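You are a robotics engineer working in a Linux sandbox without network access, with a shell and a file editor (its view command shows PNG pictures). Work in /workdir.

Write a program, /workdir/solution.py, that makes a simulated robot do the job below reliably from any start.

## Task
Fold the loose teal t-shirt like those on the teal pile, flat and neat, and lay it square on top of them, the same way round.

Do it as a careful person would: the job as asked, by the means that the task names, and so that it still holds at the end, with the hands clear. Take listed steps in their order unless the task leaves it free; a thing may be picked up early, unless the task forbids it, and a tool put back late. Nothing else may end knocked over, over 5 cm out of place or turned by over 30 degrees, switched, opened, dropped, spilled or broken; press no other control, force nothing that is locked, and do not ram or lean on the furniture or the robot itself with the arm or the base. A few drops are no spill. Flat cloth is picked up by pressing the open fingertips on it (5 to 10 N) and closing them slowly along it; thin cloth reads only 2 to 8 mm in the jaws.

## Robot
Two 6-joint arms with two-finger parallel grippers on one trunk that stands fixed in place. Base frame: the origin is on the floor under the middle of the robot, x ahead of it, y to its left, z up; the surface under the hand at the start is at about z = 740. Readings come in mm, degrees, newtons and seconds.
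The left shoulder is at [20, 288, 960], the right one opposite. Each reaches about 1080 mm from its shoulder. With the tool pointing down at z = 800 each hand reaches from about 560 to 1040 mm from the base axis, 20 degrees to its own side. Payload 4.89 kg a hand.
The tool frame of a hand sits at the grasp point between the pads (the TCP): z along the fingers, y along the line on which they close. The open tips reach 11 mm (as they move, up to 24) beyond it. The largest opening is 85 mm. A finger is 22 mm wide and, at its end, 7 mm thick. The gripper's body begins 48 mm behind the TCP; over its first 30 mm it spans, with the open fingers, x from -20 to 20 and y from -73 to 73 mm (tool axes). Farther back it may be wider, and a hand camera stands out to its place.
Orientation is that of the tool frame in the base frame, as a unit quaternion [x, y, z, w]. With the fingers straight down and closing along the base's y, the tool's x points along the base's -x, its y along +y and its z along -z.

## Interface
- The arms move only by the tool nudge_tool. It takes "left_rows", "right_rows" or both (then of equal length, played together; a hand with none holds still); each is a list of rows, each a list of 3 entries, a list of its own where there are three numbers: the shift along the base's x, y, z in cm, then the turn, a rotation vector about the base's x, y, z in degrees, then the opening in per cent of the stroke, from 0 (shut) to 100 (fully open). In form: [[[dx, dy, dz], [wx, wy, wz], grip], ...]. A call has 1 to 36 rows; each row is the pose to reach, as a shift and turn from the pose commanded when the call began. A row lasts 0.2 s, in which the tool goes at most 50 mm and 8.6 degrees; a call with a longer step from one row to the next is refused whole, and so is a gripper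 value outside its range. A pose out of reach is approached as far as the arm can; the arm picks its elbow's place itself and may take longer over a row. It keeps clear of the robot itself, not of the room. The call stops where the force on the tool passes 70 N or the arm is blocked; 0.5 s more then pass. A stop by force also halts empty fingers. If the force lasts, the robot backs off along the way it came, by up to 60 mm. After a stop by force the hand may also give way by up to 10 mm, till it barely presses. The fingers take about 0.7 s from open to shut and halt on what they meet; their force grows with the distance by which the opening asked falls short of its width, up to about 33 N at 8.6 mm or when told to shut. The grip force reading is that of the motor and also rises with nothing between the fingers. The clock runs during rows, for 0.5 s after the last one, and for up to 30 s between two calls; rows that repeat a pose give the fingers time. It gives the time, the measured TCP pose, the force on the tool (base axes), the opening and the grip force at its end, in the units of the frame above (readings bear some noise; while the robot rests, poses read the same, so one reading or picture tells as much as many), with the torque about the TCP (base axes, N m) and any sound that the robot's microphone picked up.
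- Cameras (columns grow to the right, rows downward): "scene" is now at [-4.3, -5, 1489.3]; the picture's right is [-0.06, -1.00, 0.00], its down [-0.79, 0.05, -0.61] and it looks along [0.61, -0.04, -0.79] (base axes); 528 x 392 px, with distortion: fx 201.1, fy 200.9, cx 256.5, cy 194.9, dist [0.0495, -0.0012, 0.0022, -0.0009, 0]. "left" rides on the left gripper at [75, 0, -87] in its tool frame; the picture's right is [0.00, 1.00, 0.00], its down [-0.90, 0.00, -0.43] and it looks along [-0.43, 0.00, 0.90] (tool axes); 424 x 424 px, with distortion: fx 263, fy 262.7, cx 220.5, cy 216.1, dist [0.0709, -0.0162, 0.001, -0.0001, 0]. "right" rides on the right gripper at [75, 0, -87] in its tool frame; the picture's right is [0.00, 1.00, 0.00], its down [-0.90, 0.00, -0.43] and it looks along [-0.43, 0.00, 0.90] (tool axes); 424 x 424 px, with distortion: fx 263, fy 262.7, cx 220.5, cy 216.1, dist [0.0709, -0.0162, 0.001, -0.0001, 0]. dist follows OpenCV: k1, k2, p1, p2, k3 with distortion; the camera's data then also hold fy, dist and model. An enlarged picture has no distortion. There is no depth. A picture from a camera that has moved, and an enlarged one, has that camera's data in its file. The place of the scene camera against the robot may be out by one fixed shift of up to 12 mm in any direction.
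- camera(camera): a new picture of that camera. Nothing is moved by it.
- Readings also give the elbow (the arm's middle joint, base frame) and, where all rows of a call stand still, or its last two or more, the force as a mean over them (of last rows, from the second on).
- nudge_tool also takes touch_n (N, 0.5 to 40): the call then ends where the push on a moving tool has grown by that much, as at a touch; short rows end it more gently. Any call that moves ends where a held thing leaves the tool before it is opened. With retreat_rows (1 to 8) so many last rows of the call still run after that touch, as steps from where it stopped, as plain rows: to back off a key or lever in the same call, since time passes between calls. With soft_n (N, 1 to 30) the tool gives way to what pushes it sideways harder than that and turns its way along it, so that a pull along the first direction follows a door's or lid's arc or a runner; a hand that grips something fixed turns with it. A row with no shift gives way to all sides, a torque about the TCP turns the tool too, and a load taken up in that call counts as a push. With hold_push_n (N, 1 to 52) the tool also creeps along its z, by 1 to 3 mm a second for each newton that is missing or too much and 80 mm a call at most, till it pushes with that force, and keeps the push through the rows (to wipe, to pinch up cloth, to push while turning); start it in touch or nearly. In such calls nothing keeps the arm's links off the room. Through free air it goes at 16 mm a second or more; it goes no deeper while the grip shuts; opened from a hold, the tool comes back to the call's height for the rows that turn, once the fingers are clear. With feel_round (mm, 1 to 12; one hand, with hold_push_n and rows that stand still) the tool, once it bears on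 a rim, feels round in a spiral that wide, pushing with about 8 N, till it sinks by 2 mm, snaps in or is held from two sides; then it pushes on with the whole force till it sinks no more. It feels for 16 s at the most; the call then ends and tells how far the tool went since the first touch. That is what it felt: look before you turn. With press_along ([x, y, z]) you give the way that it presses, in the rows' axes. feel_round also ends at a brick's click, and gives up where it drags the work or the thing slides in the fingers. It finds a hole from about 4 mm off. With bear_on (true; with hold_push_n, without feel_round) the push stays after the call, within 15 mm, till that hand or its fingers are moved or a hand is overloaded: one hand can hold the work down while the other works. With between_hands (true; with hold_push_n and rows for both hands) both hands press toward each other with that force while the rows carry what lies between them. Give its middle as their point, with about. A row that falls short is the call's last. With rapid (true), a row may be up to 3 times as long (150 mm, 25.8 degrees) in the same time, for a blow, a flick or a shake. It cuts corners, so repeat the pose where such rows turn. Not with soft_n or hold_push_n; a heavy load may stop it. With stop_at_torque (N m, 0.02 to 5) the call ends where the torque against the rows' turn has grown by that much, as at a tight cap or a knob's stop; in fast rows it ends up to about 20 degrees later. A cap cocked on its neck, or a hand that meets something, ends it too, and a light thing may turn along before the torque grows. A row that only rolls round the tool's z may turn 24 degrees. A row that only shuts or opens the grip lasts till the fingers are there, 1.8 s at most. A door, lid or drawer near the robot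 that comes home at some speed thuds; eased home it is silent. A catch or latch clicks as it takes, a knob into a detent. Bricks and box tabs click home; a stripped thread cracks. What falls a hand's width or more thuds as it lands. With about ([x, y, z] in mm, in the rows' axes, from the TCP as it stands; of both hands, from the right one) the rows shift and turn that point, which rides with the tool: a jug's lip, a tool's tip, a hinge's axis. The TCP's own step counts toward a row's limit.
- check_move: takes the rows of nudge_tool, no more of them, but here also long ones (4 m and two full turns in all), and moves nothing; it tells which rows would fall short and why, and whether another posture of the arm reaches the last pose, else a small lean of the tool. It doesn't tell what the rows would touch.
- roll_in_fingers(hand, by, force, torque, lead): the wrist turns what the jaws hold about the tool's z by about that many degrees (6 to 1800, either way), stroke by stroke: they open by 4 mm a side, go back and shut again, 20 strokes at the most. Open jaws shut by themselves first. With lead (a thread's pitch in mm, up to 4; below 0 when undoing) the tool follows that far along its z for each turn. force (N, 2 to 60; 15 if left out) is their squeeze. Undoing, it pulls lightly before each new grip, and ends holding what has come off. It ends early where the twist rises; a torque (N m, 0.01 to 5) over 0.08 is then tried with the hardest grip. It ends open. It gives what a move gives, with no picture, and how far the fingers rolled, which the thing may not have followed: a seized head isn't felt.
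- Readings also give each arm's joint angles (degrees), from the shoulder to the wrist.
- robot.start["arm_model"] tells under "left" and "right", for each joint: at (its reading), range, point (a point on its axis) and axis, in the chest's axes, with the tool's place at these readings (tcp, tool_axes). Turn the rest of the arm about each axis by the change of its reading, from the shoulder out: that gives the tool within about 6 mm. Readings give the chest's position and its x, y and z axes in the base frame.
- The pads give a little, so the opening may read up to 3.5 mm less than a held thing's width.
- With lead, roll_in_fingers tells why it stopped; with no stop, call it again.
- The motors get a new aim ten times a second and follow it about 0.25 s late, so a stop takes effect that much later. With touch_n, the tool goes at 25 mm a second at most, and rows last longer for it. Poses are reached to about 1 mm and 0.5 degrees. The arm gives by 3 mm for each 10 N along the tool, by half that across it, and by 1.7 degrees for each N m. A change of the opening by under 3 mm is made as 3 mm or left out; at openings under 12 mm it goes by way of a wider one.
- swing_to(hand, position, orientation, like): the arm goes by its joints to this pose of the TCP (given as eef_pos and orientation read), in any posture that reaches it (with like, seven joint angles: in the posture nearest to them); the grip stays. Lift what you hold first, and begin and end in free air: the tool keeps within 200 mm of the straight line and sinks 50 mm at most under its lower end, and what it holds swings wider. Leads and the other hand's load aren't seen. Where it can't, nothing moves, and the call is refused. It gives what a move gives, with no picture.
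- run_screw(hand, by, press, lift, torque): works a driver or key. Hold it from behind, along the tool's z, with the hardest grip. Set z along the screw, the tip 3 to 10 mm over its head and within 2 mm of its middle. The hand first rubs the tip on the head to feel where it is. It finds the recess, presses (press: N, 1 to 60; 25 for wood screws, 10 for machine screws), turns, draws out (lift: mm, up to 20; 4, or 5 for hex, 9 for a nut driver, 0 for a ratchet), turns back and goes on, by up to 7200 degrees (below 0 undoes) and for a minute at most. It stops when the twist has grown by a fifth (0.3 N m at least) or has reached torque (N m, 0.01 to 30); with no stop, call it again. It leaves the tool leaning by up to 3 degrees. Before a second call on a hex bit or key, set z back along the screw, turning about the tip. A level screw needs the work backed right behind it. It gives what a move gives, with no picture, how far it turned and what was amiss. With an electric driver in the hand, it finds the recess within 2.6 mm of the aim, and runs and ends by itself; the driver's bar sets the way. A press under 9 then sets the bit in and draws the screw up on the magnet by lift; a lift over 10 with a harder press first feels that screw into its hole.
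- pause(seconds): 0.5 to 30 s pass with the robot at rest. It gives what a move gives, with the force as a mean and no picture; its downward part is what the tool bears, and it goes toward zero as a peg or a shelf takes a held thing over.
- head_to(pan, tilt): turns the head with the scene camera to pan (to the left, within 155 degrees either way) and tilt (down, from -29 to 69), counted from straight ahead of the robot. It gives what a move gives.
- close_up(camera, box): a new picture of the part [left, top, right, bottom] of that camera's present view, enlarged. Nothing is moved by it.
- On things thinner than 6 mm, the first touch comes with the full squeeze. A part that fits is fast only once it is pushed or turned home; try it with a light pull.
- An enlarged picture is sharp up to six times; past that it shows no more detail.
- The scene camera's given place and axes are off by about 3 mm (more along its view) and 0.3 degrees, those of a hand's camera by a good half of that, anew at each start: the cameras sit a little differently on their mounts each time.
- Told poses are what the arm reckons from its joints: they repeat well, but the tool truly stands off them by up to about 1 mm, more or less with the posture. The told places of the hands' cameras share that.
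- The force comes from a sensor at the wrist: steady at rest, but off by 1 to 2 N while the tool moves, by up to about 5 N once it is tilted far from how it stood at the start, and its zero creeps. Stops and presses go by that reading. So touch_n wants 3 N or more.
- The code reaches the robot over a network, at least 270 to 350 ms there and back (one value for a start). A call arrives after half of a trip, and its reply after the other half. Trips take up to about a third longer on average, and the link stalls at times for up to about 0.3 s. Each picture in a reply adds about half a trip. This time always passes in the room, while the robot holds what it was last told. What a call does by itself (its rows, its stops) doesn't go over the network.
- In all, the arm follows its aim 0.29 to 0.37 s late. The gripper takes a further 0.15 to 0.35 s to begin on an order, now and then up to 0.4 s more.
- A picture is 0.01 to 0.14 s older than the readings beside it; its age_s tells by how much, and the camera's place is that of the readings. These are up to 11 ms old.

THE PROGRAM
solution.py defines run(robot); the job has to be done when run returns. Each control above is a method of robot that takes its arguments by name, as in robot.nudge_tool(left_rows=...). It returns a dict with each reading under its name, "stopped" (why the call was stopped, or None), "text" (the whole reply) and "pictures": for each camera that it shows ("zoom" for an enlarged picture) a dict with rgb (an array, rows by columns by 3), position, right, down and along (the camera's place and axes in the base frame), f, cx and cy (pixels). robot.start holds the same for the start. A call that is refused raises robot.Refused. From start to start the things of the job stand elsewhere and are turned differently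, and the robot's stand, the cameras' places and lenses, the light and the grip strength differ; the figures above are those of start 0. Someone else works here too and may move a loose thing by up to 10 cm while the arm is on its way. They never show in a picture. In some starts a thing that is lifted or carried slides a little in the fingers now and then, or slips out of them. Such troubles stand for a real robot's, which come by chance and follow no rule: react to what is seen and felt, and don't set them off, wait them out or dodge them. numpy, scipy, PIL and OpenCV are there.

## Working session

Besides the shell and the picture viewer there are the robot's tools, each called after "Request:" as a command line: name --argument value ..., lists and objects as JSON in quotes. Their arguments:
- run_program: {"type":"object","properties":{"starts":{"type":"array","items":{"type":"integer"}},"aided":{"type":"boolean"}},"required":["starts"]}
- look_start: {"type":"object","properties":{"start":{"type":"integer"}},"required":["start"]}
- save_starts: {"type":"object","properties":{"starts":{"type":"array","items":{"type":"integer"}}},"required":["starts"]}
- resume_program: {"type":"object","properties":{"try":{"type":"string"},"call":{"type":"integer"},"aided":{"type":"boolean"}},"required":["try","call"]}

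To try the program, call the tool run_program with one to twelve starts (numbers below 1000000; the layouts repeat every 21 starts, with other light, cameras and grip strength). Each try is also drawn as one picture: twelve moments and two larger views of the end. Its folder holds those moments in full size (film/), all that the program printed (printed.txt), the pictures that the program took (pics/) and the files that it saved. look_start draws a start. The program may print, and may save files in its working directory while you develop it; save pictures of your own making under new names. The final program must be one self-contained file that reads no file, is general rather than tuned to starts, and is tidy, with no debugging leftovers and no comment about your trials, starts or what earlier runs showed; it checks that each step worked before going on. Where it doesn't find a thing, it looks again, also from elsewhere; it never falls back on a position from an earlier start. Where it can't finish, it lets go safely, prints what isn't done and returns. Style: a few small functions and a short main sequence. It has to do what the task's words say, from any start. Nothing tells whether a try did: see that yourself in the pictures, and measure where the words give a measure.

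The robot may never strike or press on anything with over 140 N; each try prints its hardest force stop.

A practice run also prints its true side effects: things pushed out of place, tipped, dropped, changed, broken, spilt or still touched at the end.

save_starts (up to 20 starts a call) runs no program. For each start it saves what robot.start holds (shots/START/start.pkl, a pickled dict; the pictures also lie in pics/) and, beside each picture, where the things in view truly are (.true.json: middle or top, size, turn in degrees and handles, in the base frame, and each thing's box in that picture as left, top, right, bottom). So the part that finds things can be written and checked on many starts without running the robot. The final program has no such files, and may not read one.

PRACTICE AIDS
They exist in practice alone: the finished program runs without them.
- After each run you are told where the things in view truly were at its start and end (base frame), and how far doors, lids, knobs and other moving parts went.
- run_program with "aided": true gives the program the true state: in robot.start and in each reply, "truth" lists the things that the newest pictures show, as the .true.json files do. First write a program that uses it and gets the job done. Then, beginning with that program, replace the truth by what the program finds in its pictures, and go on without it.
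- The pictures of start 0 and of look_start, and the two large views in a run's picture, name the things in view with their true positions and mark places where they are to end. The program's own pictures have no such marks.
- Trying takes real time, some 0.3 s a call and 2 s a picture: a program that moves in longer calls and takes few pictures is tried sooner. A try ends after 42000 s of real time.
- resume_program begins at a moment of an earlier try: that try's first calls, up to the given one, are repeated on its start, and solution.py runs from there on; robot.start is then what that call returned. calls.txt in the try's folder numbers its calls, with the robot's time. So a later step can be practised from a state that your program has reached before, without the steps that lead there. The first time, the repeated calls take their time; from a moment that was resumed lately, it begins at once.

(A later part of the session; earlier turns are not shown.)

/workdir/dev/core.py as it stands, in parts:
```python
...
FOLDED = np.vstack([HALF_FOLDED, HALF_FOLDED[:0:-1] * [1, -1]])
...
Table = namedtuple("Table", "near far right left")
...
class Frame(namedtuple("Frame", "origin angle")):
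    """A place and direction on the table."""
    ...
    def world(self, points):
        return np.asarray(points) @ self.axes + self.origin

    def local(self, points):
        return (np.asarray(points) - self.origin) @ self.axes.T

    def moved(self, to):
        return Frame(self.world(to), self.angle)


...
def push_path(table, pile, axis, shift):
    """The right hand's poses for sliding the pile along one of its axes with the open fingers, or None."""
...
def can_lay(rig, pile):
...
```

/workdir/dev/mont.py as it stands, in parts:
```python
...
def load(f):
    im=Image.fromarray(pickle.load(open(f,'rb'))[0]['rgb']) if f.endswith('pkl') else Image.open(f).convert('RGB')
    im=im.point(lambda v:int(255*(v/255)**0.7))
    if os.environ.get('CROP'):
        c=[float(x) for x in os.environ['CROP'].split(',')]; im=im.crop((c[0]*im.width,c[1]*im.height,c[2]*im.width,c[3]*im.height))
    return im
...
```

View /tmp/b.png

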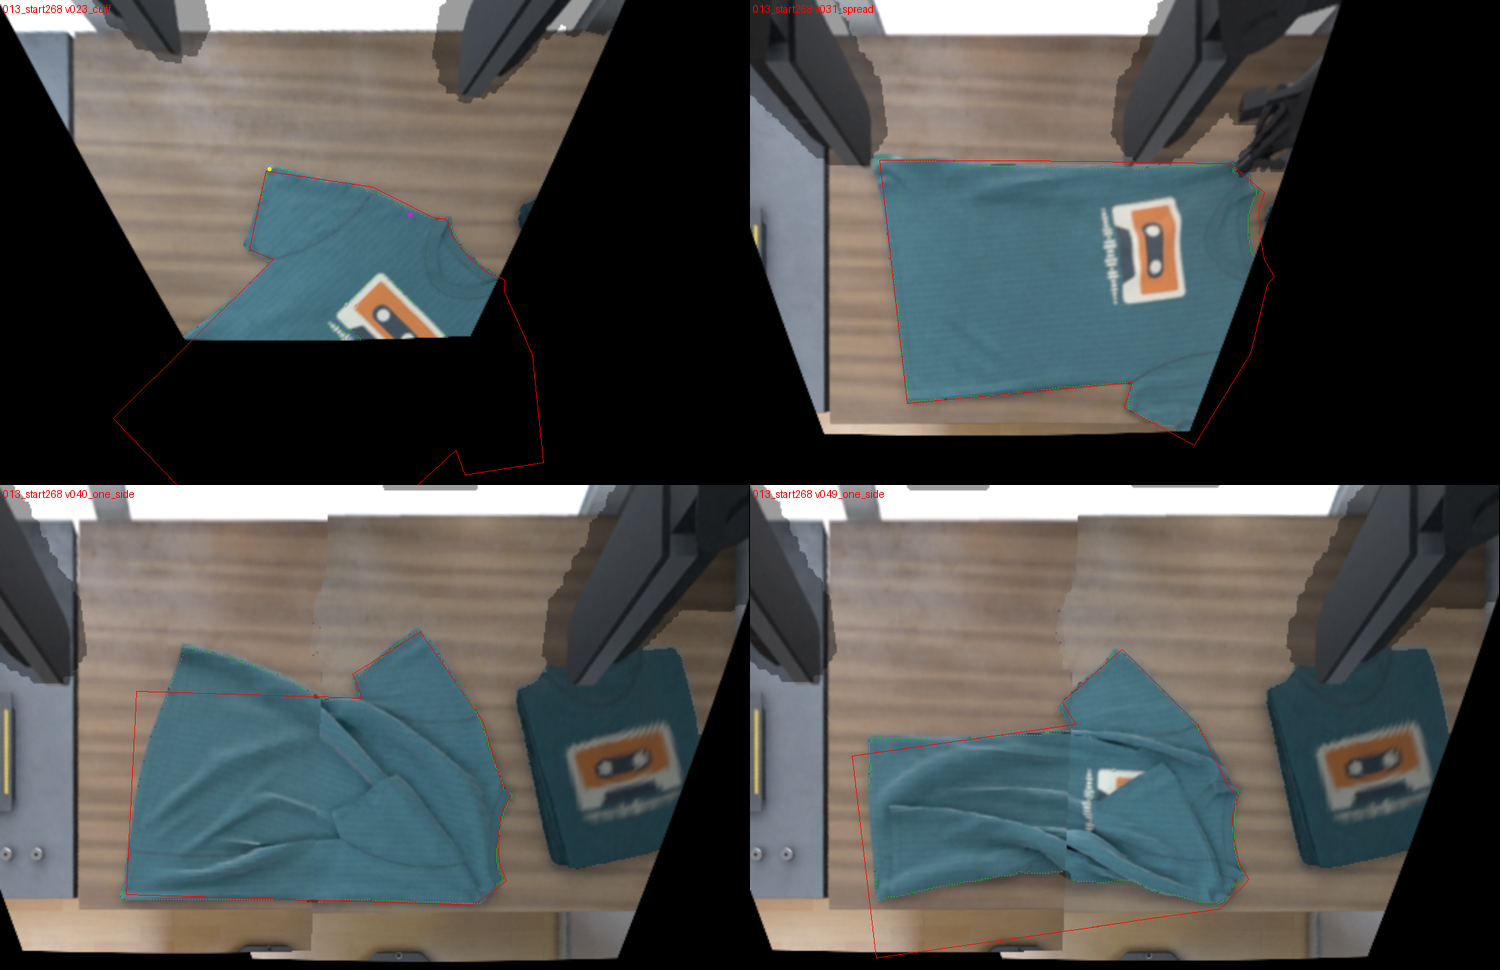

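```bash
cd /workdir/dev; for n in 252 253 255 257 260 263 264 267 269 272; do echo "== $n"; grep -E '\] (laid|one side|near edge|strip|half|extent|print|swing|CHECK|push|TROUBLE|hem|span|diagonal)' ../runs/013_start$n/log.txt | sed -E 's/^\[[0-9]+ ([0-9]+s) [0-9]+\]/\1/' | grep -v diagonal | cut -c1-170; done; python stages.py 013 252 253 255 257 260
```

```text
== 252
28s span 667.09
71s hem [ 687.1 -150. ] [array([-176.,  238.]), array([-193.,  238.]), array([-213.,  236.]), array([-225.,  232.])]
88s laid Frame([ 446. -306.],88.0) 621.92
95s one side Frame([ 448. -314.],89.3) 0.00
95s near edge [10. 14. 14. 15. 11.  9.  7.  3.] 137.35 0.54
115s strip [[-121.0, -124.0, -129.0, -126.0, -134.0, -134.0, -136.0], [121.0, 124.0, 126.0, 131.0, 134.0, 134.0, 136.0]]
115s half Frame([466. 116.],270.0) 366.41 0
144s extent [[-3.0, 0.0, 1.0], [367.0, 351.0, 374.0]] [[-139.0, -136.0, -137.0], [134.0, 136.0, 141.0]]
155s print [10.9  6.8] -1.41
155s swing 10.02 {'left': 42.25482265247488, 'right': -0.10340340369478794}
== 253
29s span 674.78
72s hem [ 688.9 -150. ] [array([-164.,  234.]), array([-175.,  236.]), array([-197.,  234.]), array([-219.,  230.])]
89s laid Frame([ 508. -428.],88.0) 624.46
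95s one side Frame([ 517. -441.],88.6) 0.31
95s near edge [-0.  7. 15. 12. 12. 12.  9.  4.] 130.03 1.46
119s strip [[-127.0, -132.0, -132.0, -132.0, -132.0, -139.0, -142.0], [131.0, 128.0, 128.0, 136.0, 136.0, 136.0, 141.0]]
119s half Frame([544. -16.],268.5) 362.59 27.08
147s push 1 225.00
163s push 0 -99.24
180s extent [[0.0, -3.0, 1.0], [341.0, 340.0, 364.0]] [[-142.0, -143.0, -138.0], [141.0, 143.0, 147.0]]
191s print [3.1 0.6] 2.95
191s swing 22.23 {'left': 36.42856594129863, 'right': -0.27434134722322656}
215s CHECK the shirt sticks out over the pile
215s push 0 104.89
228s push 1 -236.76
== 255
29s span 680.41
75s hem [ 696.6 -150. ] [array([-169.,  231.]), array([-181.,  233.]), array([-200.,  232.]), array([-208.,  229.])]
92s laid Frame([ 446. -169.],88.0) 628.54
98s one side Frame([ 460. -182.],89.7) 0.06
98s near edge [ 1.  8. 14. 13. 14. 16. 14.  8.] 129.23 1.86
122s strip [[-123.0, -125.0, -128.0, -126.0, -131.0, -134.0, -134.0], [125.0, 122.0, 125.0, 129.0, 132.0, 132.0, 141.0]]
122s half Frame([478. 242.],268.7) 365.58 58.03
149s extent [[-4.0, -2.0, 8.0], [341.0, 346.0, 353.0]] [[-140.0, -141.0, -138.0], [131.0, 139.0, 143.0]]
159s print [  1.4 -11.1] -5.07
159s swing 3.74 {'left': 30.5711663711567, 'right': -0.15761414253814002}
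== 257
29s span 676.00
75s hem [ 691. -150.] [array([-170.,  236.]), array([-184.,  237.]), array([-204.,  234.]), array([-213.,  232.])]
96s laid Frame([ 446. -346.],88.0) 626.18
101s one side Frame([ 445. -357.],88.5) 0.00
101s near edge [2. 4. 9. 9. 8. 5. 5. 2.] 129.00 1.22
125s strip [[-122.0, -127.0, -129.0, -129.0, -134.0, -137.0, -137.0], [126.0, 126.0, 128.0, 131.0, 136.0, 136.0, 139.0]]
125s half Frame([467.  69.],268.5) 366.89 0
150s push 1 150.00
169s extent [[-3.0, -1.0, 1.0], [365.0, 354.0, 369.0]] [[-141.0, -137.0, -138.0], [132.0, 139.0, 142.0]]
181s print [ 9.1 -2.3] 0.88
181s swing 18.28 {'left': 36.30600887282599, 'right': 0.08239129224641747}
204s push 1 -146.49
== 260
33s span 675.38
79s hem [ 687.7 -150. ] [array([-170.,  237.]), array([-189.,  237.]), array([-204.,  235.]), array([-219.,  233.])]
100s laid Frame([ 623. -315.],88.0) 624.49
106s one side Frame([ 649. -327.],89.6) 0.00
106s near edge [-5.  4.  8. 11. 12. 11.  9.  3.] 125.30 1.93
125s strip [[-120.0, -126.0, -130.0, -129.0, -131.0, -134.0, -133.0], [128.0, 124.0, 126.0, 131.0, 130.0, 134.0, 142.0]]
125s half Frame([663.  98.],268.0) 363.51 0
150s push 1 165.00
169s extent [[-2.0, -3.0, 1.0], [362.0, 350.0, 359.0]] [[-138.0, -138.0, -140.0], [135.0, 138.0, 143.0]]
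180s print [9.2 8.8] 3.21
180s swing 29.20 {'left': 36.15382500456959, 'right': -0.11511806946842995}
204s push 1 -161.44
== 263
30s span 674.25
78s hem [ 690.8 -150. ] [array([-173.,  233.]), array([-186.,  237.]), array([-203.,  234.]), array([-214.,  232.])]
99s laid Frame([ 446. -350.],88.0) 627.35
105s one side Frame([ 438. -361.],88.3) 0.00
105s near edge [13. 15. 17. 16. 13. 10.  7.  4.] 138.85 0.44
127s strip [[-124.0, -128.0, -129.0, -128.0, -134.0, -133.0, -129.0], [124.0, 125.0, 129.0, 130.0, 133.0, 134.0, 136.0]]
127s half Frame([465.  66.],269.3) 366.64 17.72
153s push 1 90.00
171s extent [[-0.0, -4.0, 0.0], [357.0, 344.0, 363.0]] [[-139.0, -137.0, -136.0], [134.0, 133.0, 142.0]]
183s print [2.  6.9] -2.89
183s swing 22.91 {'left': 36.11012363090727, 'right': -0.29678203413768955}
209s push 1 -88.62
== 264
28s span 676.52
74s hem [ 690.2 -150. ] [array([-168.,  232.]), array([-182.,  233.]), array([-202.,  234.]), array([-210.,  230.])]
92s laid Frame([ 446. -303.],88.0) 624.42
98s one side Frame([ 447. -313.],88.5) 0.62
98s near edge [ 5.  9. 11.  8. 11.  8.  7.  4.] 131.51 1.13
121s strip [[-121.0, -128.0, -131.0, -130.0, -136.0, -138.0, -133.0], [124.0, 127.0, 130.0, 132.0, 135.0, 137.0, 142.0]]
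121s half Frame([473. 113.],268.5) 363.35 16.05
151s extent [[-3.0, -3.0, 1.0], [345.0, 340.0, 359.0]] [[-136.0, -140.0, -137.0], [129.0, 138.0, 149.0]]
161s print [-3.1  3.4] -1.83
161s swing 26.35 {'left': 42.3863006751607, 'right': -0.37621351362308914}
== 267
29s span 687.38
73s hem [ 697.6 -150. ] [array([-171.,  220.]), array([-180.,  226.]), array([-199.,  227.]), array([-216.,  228.])]
91s laid Frame([ 446. -178.],88.0) 622.18
98s one side Frame([ 424. -192.],87.4) 27.69
98s near edge [33. 33. 32. 30. 26. 19.  9.  5.] 139.21 0.56
116s strip [[-117.0, -124.0, -124.0, -131.0, -133.0, -133.0, -132.0], [103.0, 109.0, 109.0, 114.0, 120.0, 128.0, 136.0]]
116s half Frame([458. 239.],268.4) 349.89 39.14
141s push 1 30.00
157s extent [[-1.0, -1.0, 1.0], [348.0, 322.0, 331.0]] [[-143.0, -139.0, -137.0], [115.0, 119.0, 129.0]]
167s print [15.  12.9] 4.18
167s swing 6.46 {'left': 40.625526327738655, 'right': -0.025204154468467535}
194s push 1 -24.91
== 269
34s span 671.61
78s hem [ 692.6 -150. ] [array([-168.,  230.]), array([-180.,  232.]), array([-200.,  230.]), array([-211.,  227.])]
95s laid Frame([ 446. -535.],88.0) 621.43
101s one side Frame([ 437. -549.],87.0) 0.00
101s near edge [ 7. 12. 15. 15. 12. 13.  8.  3.] 135.48 0.84
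125s strip [[-120.0, -122.0, -124.0, -124.0, -131.0, -138.0, -133.0], [121.0, 124.0, 124.0, 129.0, 132.0, 135.0, 140.0]]
125s half Frame([ 476. -114.],267.0) 366.59 37.13
150s push 1 225.00
170s extent [[-2.0, -3.0, 2.0], [353.0, 325.0, 337.0]] [[-145.0, -139.0, -134.0], [125.0, 135.0, 146.0]]
181s print [15.5 -4.6] -13.75
181s swing 51.75 {'left': 0.40805261261976433, 'right': 23.816467192193265}
207s push 1 -226.80
== 272
32s span 676.23
77s hem [ 688.6 -150. ] [array([-176.,  237.]), array([-189.,  237.]), array([-209.,  235.]), array([-210.,  234.])]
98s laid Frame([ 453. -120.],88.0) 626.35
104s one side Frame([ 469. -131.],89.4) 0.00
104s near edge [ 5. 11. 14. 15. 11.  9.  8. -1.] 134.74 0.74
128s strip [[-124.0, -129.0, -132.0, -127.0, -135.0, -137.0, -137.0], [128.0, 126.0, 128.0, 133.0, 135.0, 135.0, 140.0]]
128s half Frame([488. 296.],270.0) 363.66 109.31
157s extent [[-0.0, -3.0, -1.0], [370.0, 354.0, 362.0]] [[-137.0, -137.0, -137.0], [136.0, 136.0, 141.0]]
167s print [14.8 13.5] 2.25
167s swing 10.79 {'left': 30.278258061153377, 'right': -0.4767624657373216}
```

```bash
cd /workdir/dev; sed -n '/\] spread/,/\] one side/p' ../runs/013_start268/log.txt | cut -c1-420 | head -24; python - <<'E'
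import pickle,cv2,numpy as np
ims=[]
for f in ('013_start268/s027_scene','013_start268/s035_scene','013_start272/s035_scene','013_start267/s035_scene'):
    p=pickle.load(open(f'../runs/{f}.pkl','rb'))[0]; ims.append(cv2.resize(p['rgb'][0:300,80:440,::-1],None,fx=2.4,fy=2.4,interpolation=cv2.INTER_CUBIC))
cv2.imwrite('/tmp/b.png',np.vstack([np.hstack(ims[:2]),np.hstack(ims[2:])]))
E
```

```text
[31 74s 3098] spread Frame([ 780. -306.],96.4) 0.00
[31 74s 3098]     T {'centre': [706, 40, 745], 'corners': [[430, -189, 751], [886, -248, 759], [920, 423, 750], [469, 364, 743]], 'top_z': 777.0, 'own_corners': [[909, 422, 742], [469, 364, 743], [424, -167, 741], [721, -87, 741]], 'lies_open': 0.8, 'neck': [774, -264, 742]}
[31 74s 3098] hem [ 690.7 -150. ] [array([-164.,  235.]), array([-180.,  235.]), array([-201.,  232.]), array([-210.,  231.])]
[32 78s 3293]   . l[853, 398, 766, 0, 0, -84] w39.9 F[-0.1, 0.3, 1.2] r[887, -227, 785, 0, 0, -90] w3.6 F[-0.6, 0.5, -0.2]
[33 84s 3636]   . l[853, 398, 767, 0, 0, -84] w4.5 F[-1.5, 0.0, 5.9] r[887, -227, 786, 0, 0, -90] w3.3 F[-0.4, 0.3, -0.5]
[34 89s 3854]   . l[980, 416, 1282, 48, 0, -90] w3.3 F[-0.4, -1.4, -0.7] r[981, -220, 1286, 54, 0, -90] w3.3 F[1.8, -4.4, -2.0]
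[35 89s 3866] hanging 636.71
[35 89s 3866]     T {'centre': [1002, 54, 1086], 'corners': [[988, 430, 1274], [987, -275, 1078], [987, -275, 1078], [1023, 434, 1199]], 'top_z': 1282.0, 'own_corners': [[1023, 434, 1199], [994, 397, 888], [982, -140, 787], [1030, -116, 1071]], 'lies_open': 0.11, 'neck': [997, -250, 1153]}
[36 95s 4074]   . l[447, 417, 774, 19, 2, -90] w2.4 F[-0.1, -0.8, 0.1] r[447, -222, 775, 25, 0, -90] w3.3 F[1.0, -1.5, -0.4]
[36 95s 4074] laid Frame([ 553. -271.],88.0) 625.89
[36 95s 4074]     T {'centre': [652, 41, 747], 'corners': [[450, 431, 765], [458, -242, 750], [923, -134, 742], [903, 319, 754]], 'top_z': 782.0, 'own_corners': [[535, 412, 745], [828, 348, 742], [923, -134, 742], [656, -97, 749]], 'lies_open': 0.77, 'neck': [566, -258, 742]}
[37 96s 4145]   . l[447, 417, 774, 19, 2, -90] w28.5 F[-0.5, -0.5, 0.3] r[448, -221, 775, 25, 0, -90] w28.5 F[0.4, -1.8, -0.5]
[38 101s 4171]   . l[547, 289, 1200, 1, 0, 0] w85.2 F[-0.3, 0.1, -0.5] r[532, -131, 1199, 1, 0, 0] w85.2 F[-0.3, -0.5, -0.6]
[40 101s 4176] both sides Frame([ 568. -288.],88.0) 808.25
[40 101s 4176]     T {'centre': [652, 41, 747], 'corners': [[451, 430, 742], [489, -266, 742], [923, -134, 742], [903, 319, 754]], 'top_z': 782.0, 'own_corners': [[537, 410, 744], [828, 348, 742], [923, -134, 742], [656, -96, 748]], 'lies_open': 0.77, 'neck': [570, -259, 742]}
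[40 101s 4176] one side Frame([ 562. -286.],87.1) 95.06
[97 253s 8581] spread Frame([779. 476.],-97.1) 3.38
[97 253s 8581]     T {'centre': [703, 127, 745], 'corners': [[410, 347, 737], [448, -180, 747], [904, -275, 757], [866, 430, 759]], 'top_z': 776.0, 'own_corners': [[898, -276, 745], [462, -183, 748], [410, 347, 737], [734, 238, 748]], 'lies_open': 0.82, 'neck': [783, 423, 751]}
[97 253s 8581] hem [705.9 150. ] [array([-236.,  178.]), array([-242.,  193.]), array([-247.,  208.]), array([-249.,  221.])]
[98 257s 8649]   . l[887, 385, 785, 0, 0, 90] w3.3 F[-0.8, -0.7, -0.1] r[840, -244, 766, 0, 0, 83] w39.9 F[-0.6, -0.3, 1.4]
[99 263s 8772]   . l[887, 385, 785, 0, 0, 90] w3.3 F[-0.8, -0.2, -0.3] r[841, -244, 767, 0, 0, 83] w4.5 F[-2.0, -0.2, 6.3]
[100 268s 8858]   . l[982, 381, 1285, 48, 0, 90] w3.3 F[-0.6, -1.1, -0.2] r[981, -261, 1283, 48, 0, 90] w3.9 F[1.2, -2.8, -1.8]
[101 268s 8864] hanging 642.51
[101 268s 8864]     T {'centre': [998, 109, 1086], 'corners': [[985, 437, 1087], [997, -276, 1267], [1034, -278, 1215], [1004, 421, 1087]], 'top_z': 1280.0, 'own_corners': [[1014, -280, 1220], [987, -230, 891], [966, 306, 793], [1022, 267, 1070]], 'lies_open': 0.12, 'neck': [991, 410, 1163]}
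```

View /tmp/b.png

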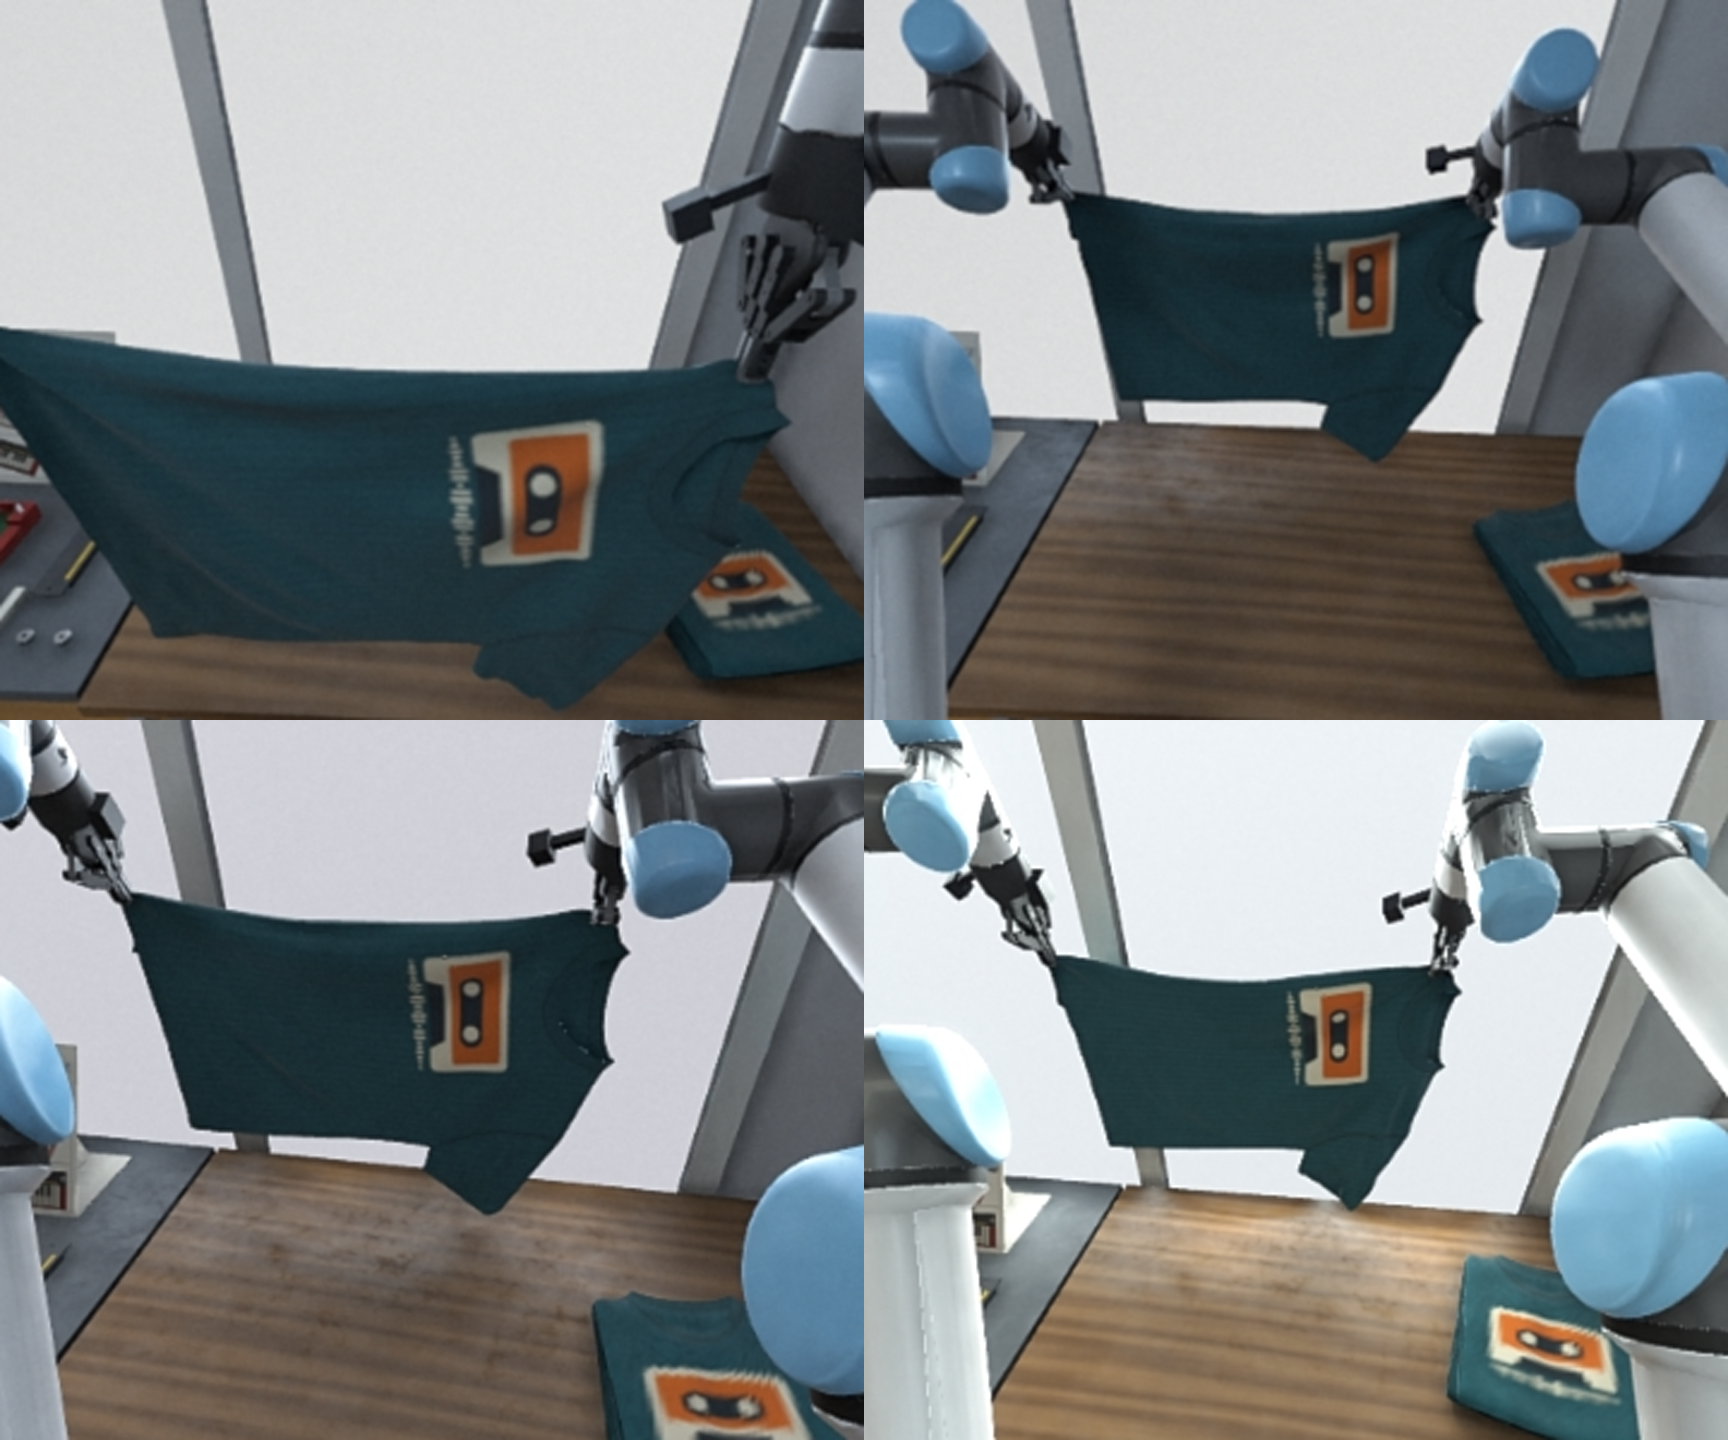

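```bash
cd /workdir/dev; head -3 ../runs/013_start266/log.txt | cut -c1-200; cat > t12.py <<'E'
from core import *
import core,types,devrun
class R(Rig):
    def __init__(s,table,pile): s.table=table; s.pile=pile
import re
T=open('../runs/013_start266/log.txt').read()
tab=Table(*map(int,re.search(r'near=(\d+), far=(\d+), right=(-?\d+), left=(\d+)',T).groups()))
rig=R(tab,Frame(np.array([786.,-703]),-13.5))
line=Frame(np.array([596.,-74]),267.6); fold=Frame(line.world([35,0]),87.6)
print(tab,fold)
for nearer in (0,*range(30,271,30)):
    row=''
    for left in (0,*range(30,481,15)):
        corner, goal = rig.pile.moved([0, left]), rig.pile.moved([-nearer, left])
        outline = goal.world(FOLDED)
        pushes = [(rig.pile, 1, left), (corner, 0, -nearer), (goal, 0, nearer), (corner, 1, -left)]
        bad=[i for i,push in enumerate(pushes) if push[2] and not push_path(rig.table,*push)]
        c='N' if outline[:,0].min()<=tab.near-30 else 'F' if left and fold.local(outline)[:,0].max()>=-45 else '.' 
        l='L' if not can_lay(rig, Frame(goal.origin + [15, -20], goal.angle)) else '.'
        row+=c+l+(str(bad[0]) if bad else '.')+' '
    print(nearer,row)
E
python t12.py
```

```text
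[0 0s 0] table (-15.495819, Table(near=430, far=1160, right=-1000, left=210))
[1 3s 7]   . l[571, -21, 1230, 15, -14, 0] w85.2 F[-0.7, 0.1, 0.0] r[696, -643, 1230, 4, -2, 0] w85.2 F[0.3, -1.5, 0.2]
[3 3s 11] pile Frame([ 786. -703.],-13.5) Frame([ 785. -703.],-13.8) 0.85
Table(near=430, far=1160, right=-1000, left=210) Frame(origin=array([ 594.5, -109. ]), angle=87.6)
0 .L. .L. .L. .L. .L. .L. .L. .L. .L. .L. .L. .L. .L. .L. .L. .L. .L. .L. .L. .L. .L. .L. .L. .L. .L. FL. FL. FL. FL. FL. FL. FL. 
30 .L. .L. .L. .L. .L. .L. .L. .L. .L. .L. .L. .L. .L. .L. .L. .L. .L. .L. .L. .L. .L. .L. .L. .L. FL. FL. FL1 FL1 FL1 FL1 FL1 FL1 
60 .L. .L. .L. .L. .L. .L. .L. .L. .L. .L. .L. .L. .L. .L. .L. .L. .L. .L. .L. .L. .L. .L. .L. .L. FL. FL. FL1 FL1 FL1 FL1 FL1 FL1 
90 .L. .L. .L. .L. .L. .L. .L. .L. .L. .L. .L. .L. .L. .L. .L. .L. .L. .L. .L. .L. .L. .L. .L. .L. FL. FL. FL1 FL1 FL1 FL1 FL1 FL1 
120 .L. .L. .L. .L. .L. .L. .L. .L. .L. .L. .L. .L. .L. .L. .L. .L. .L. .L. .L. .L. .L. .L. .L. FL. FL. FL. FL1 FL1 FL1 FL1 FL1 FL1 
150 .L. .L. .L. .L. .L. .L. .L. .L. .L. .L. .L. .L. .L. .L. .L. .L. .L. .L. .L. .L. .L. .L. .L. FL. FL. FL. FL1 FL1 FL1 FL1 FL1 FL1 
180 .L. .L. .L. .L. .L. .L. .L. .L. .L. .L. .L. .L. .L. .L. .L. .L. .L. .L. .L. .L. .L. .L. FL. FL. FL. FL. FL1 FL1 FL1 FL1 FL1 F.1 
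210 NL. NL. NL. NL. NL. NL. .L. .L. .L. .L. .L. .L. .L. .L. .L. .L. .L. .L. .L. .L. .L. .L. FL. FL. FL. FL. F.1 F.1 F.1 F.1 F.1 F.1 
240 NL. NL. NL. NL. NL. NL. NL. NL. NL. NL. NL. NL. NL. NL. NL. .L. .L. .L. .L. .L. .L. .L. FL. F.. F.. F.. F.1 F.1 F.1 F.1 F.1 F.1 
270 NL. NL. NL. NL. NL. NL. NL. NL. NL. NL. NL. NL. NL. NL. NL. NL. NL. NL. NL. N.. N.. N.. N.. F.. F.. F.. F.1 F.1 F.1 F.1 F.1 F.1 
```

View /workdir/runs/013_start266/film.png

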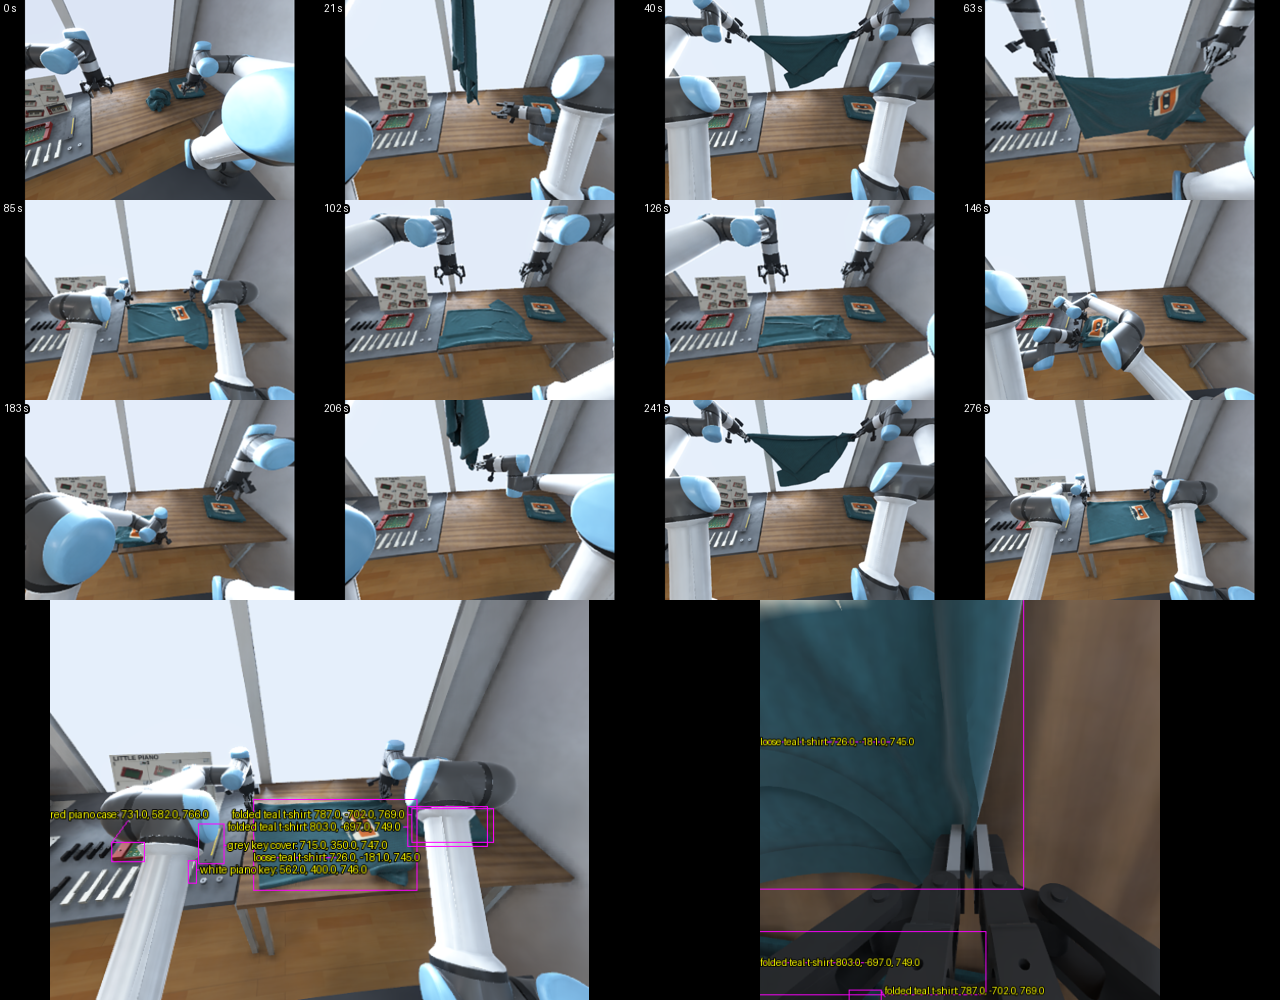

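```bash
cd /workdir/dev; python stages.py 013 253 264 252 263; cp /tmp/a.png /tmp/b.png; python stages.py 013 267 269 272 260
```

```text
(no output)
```

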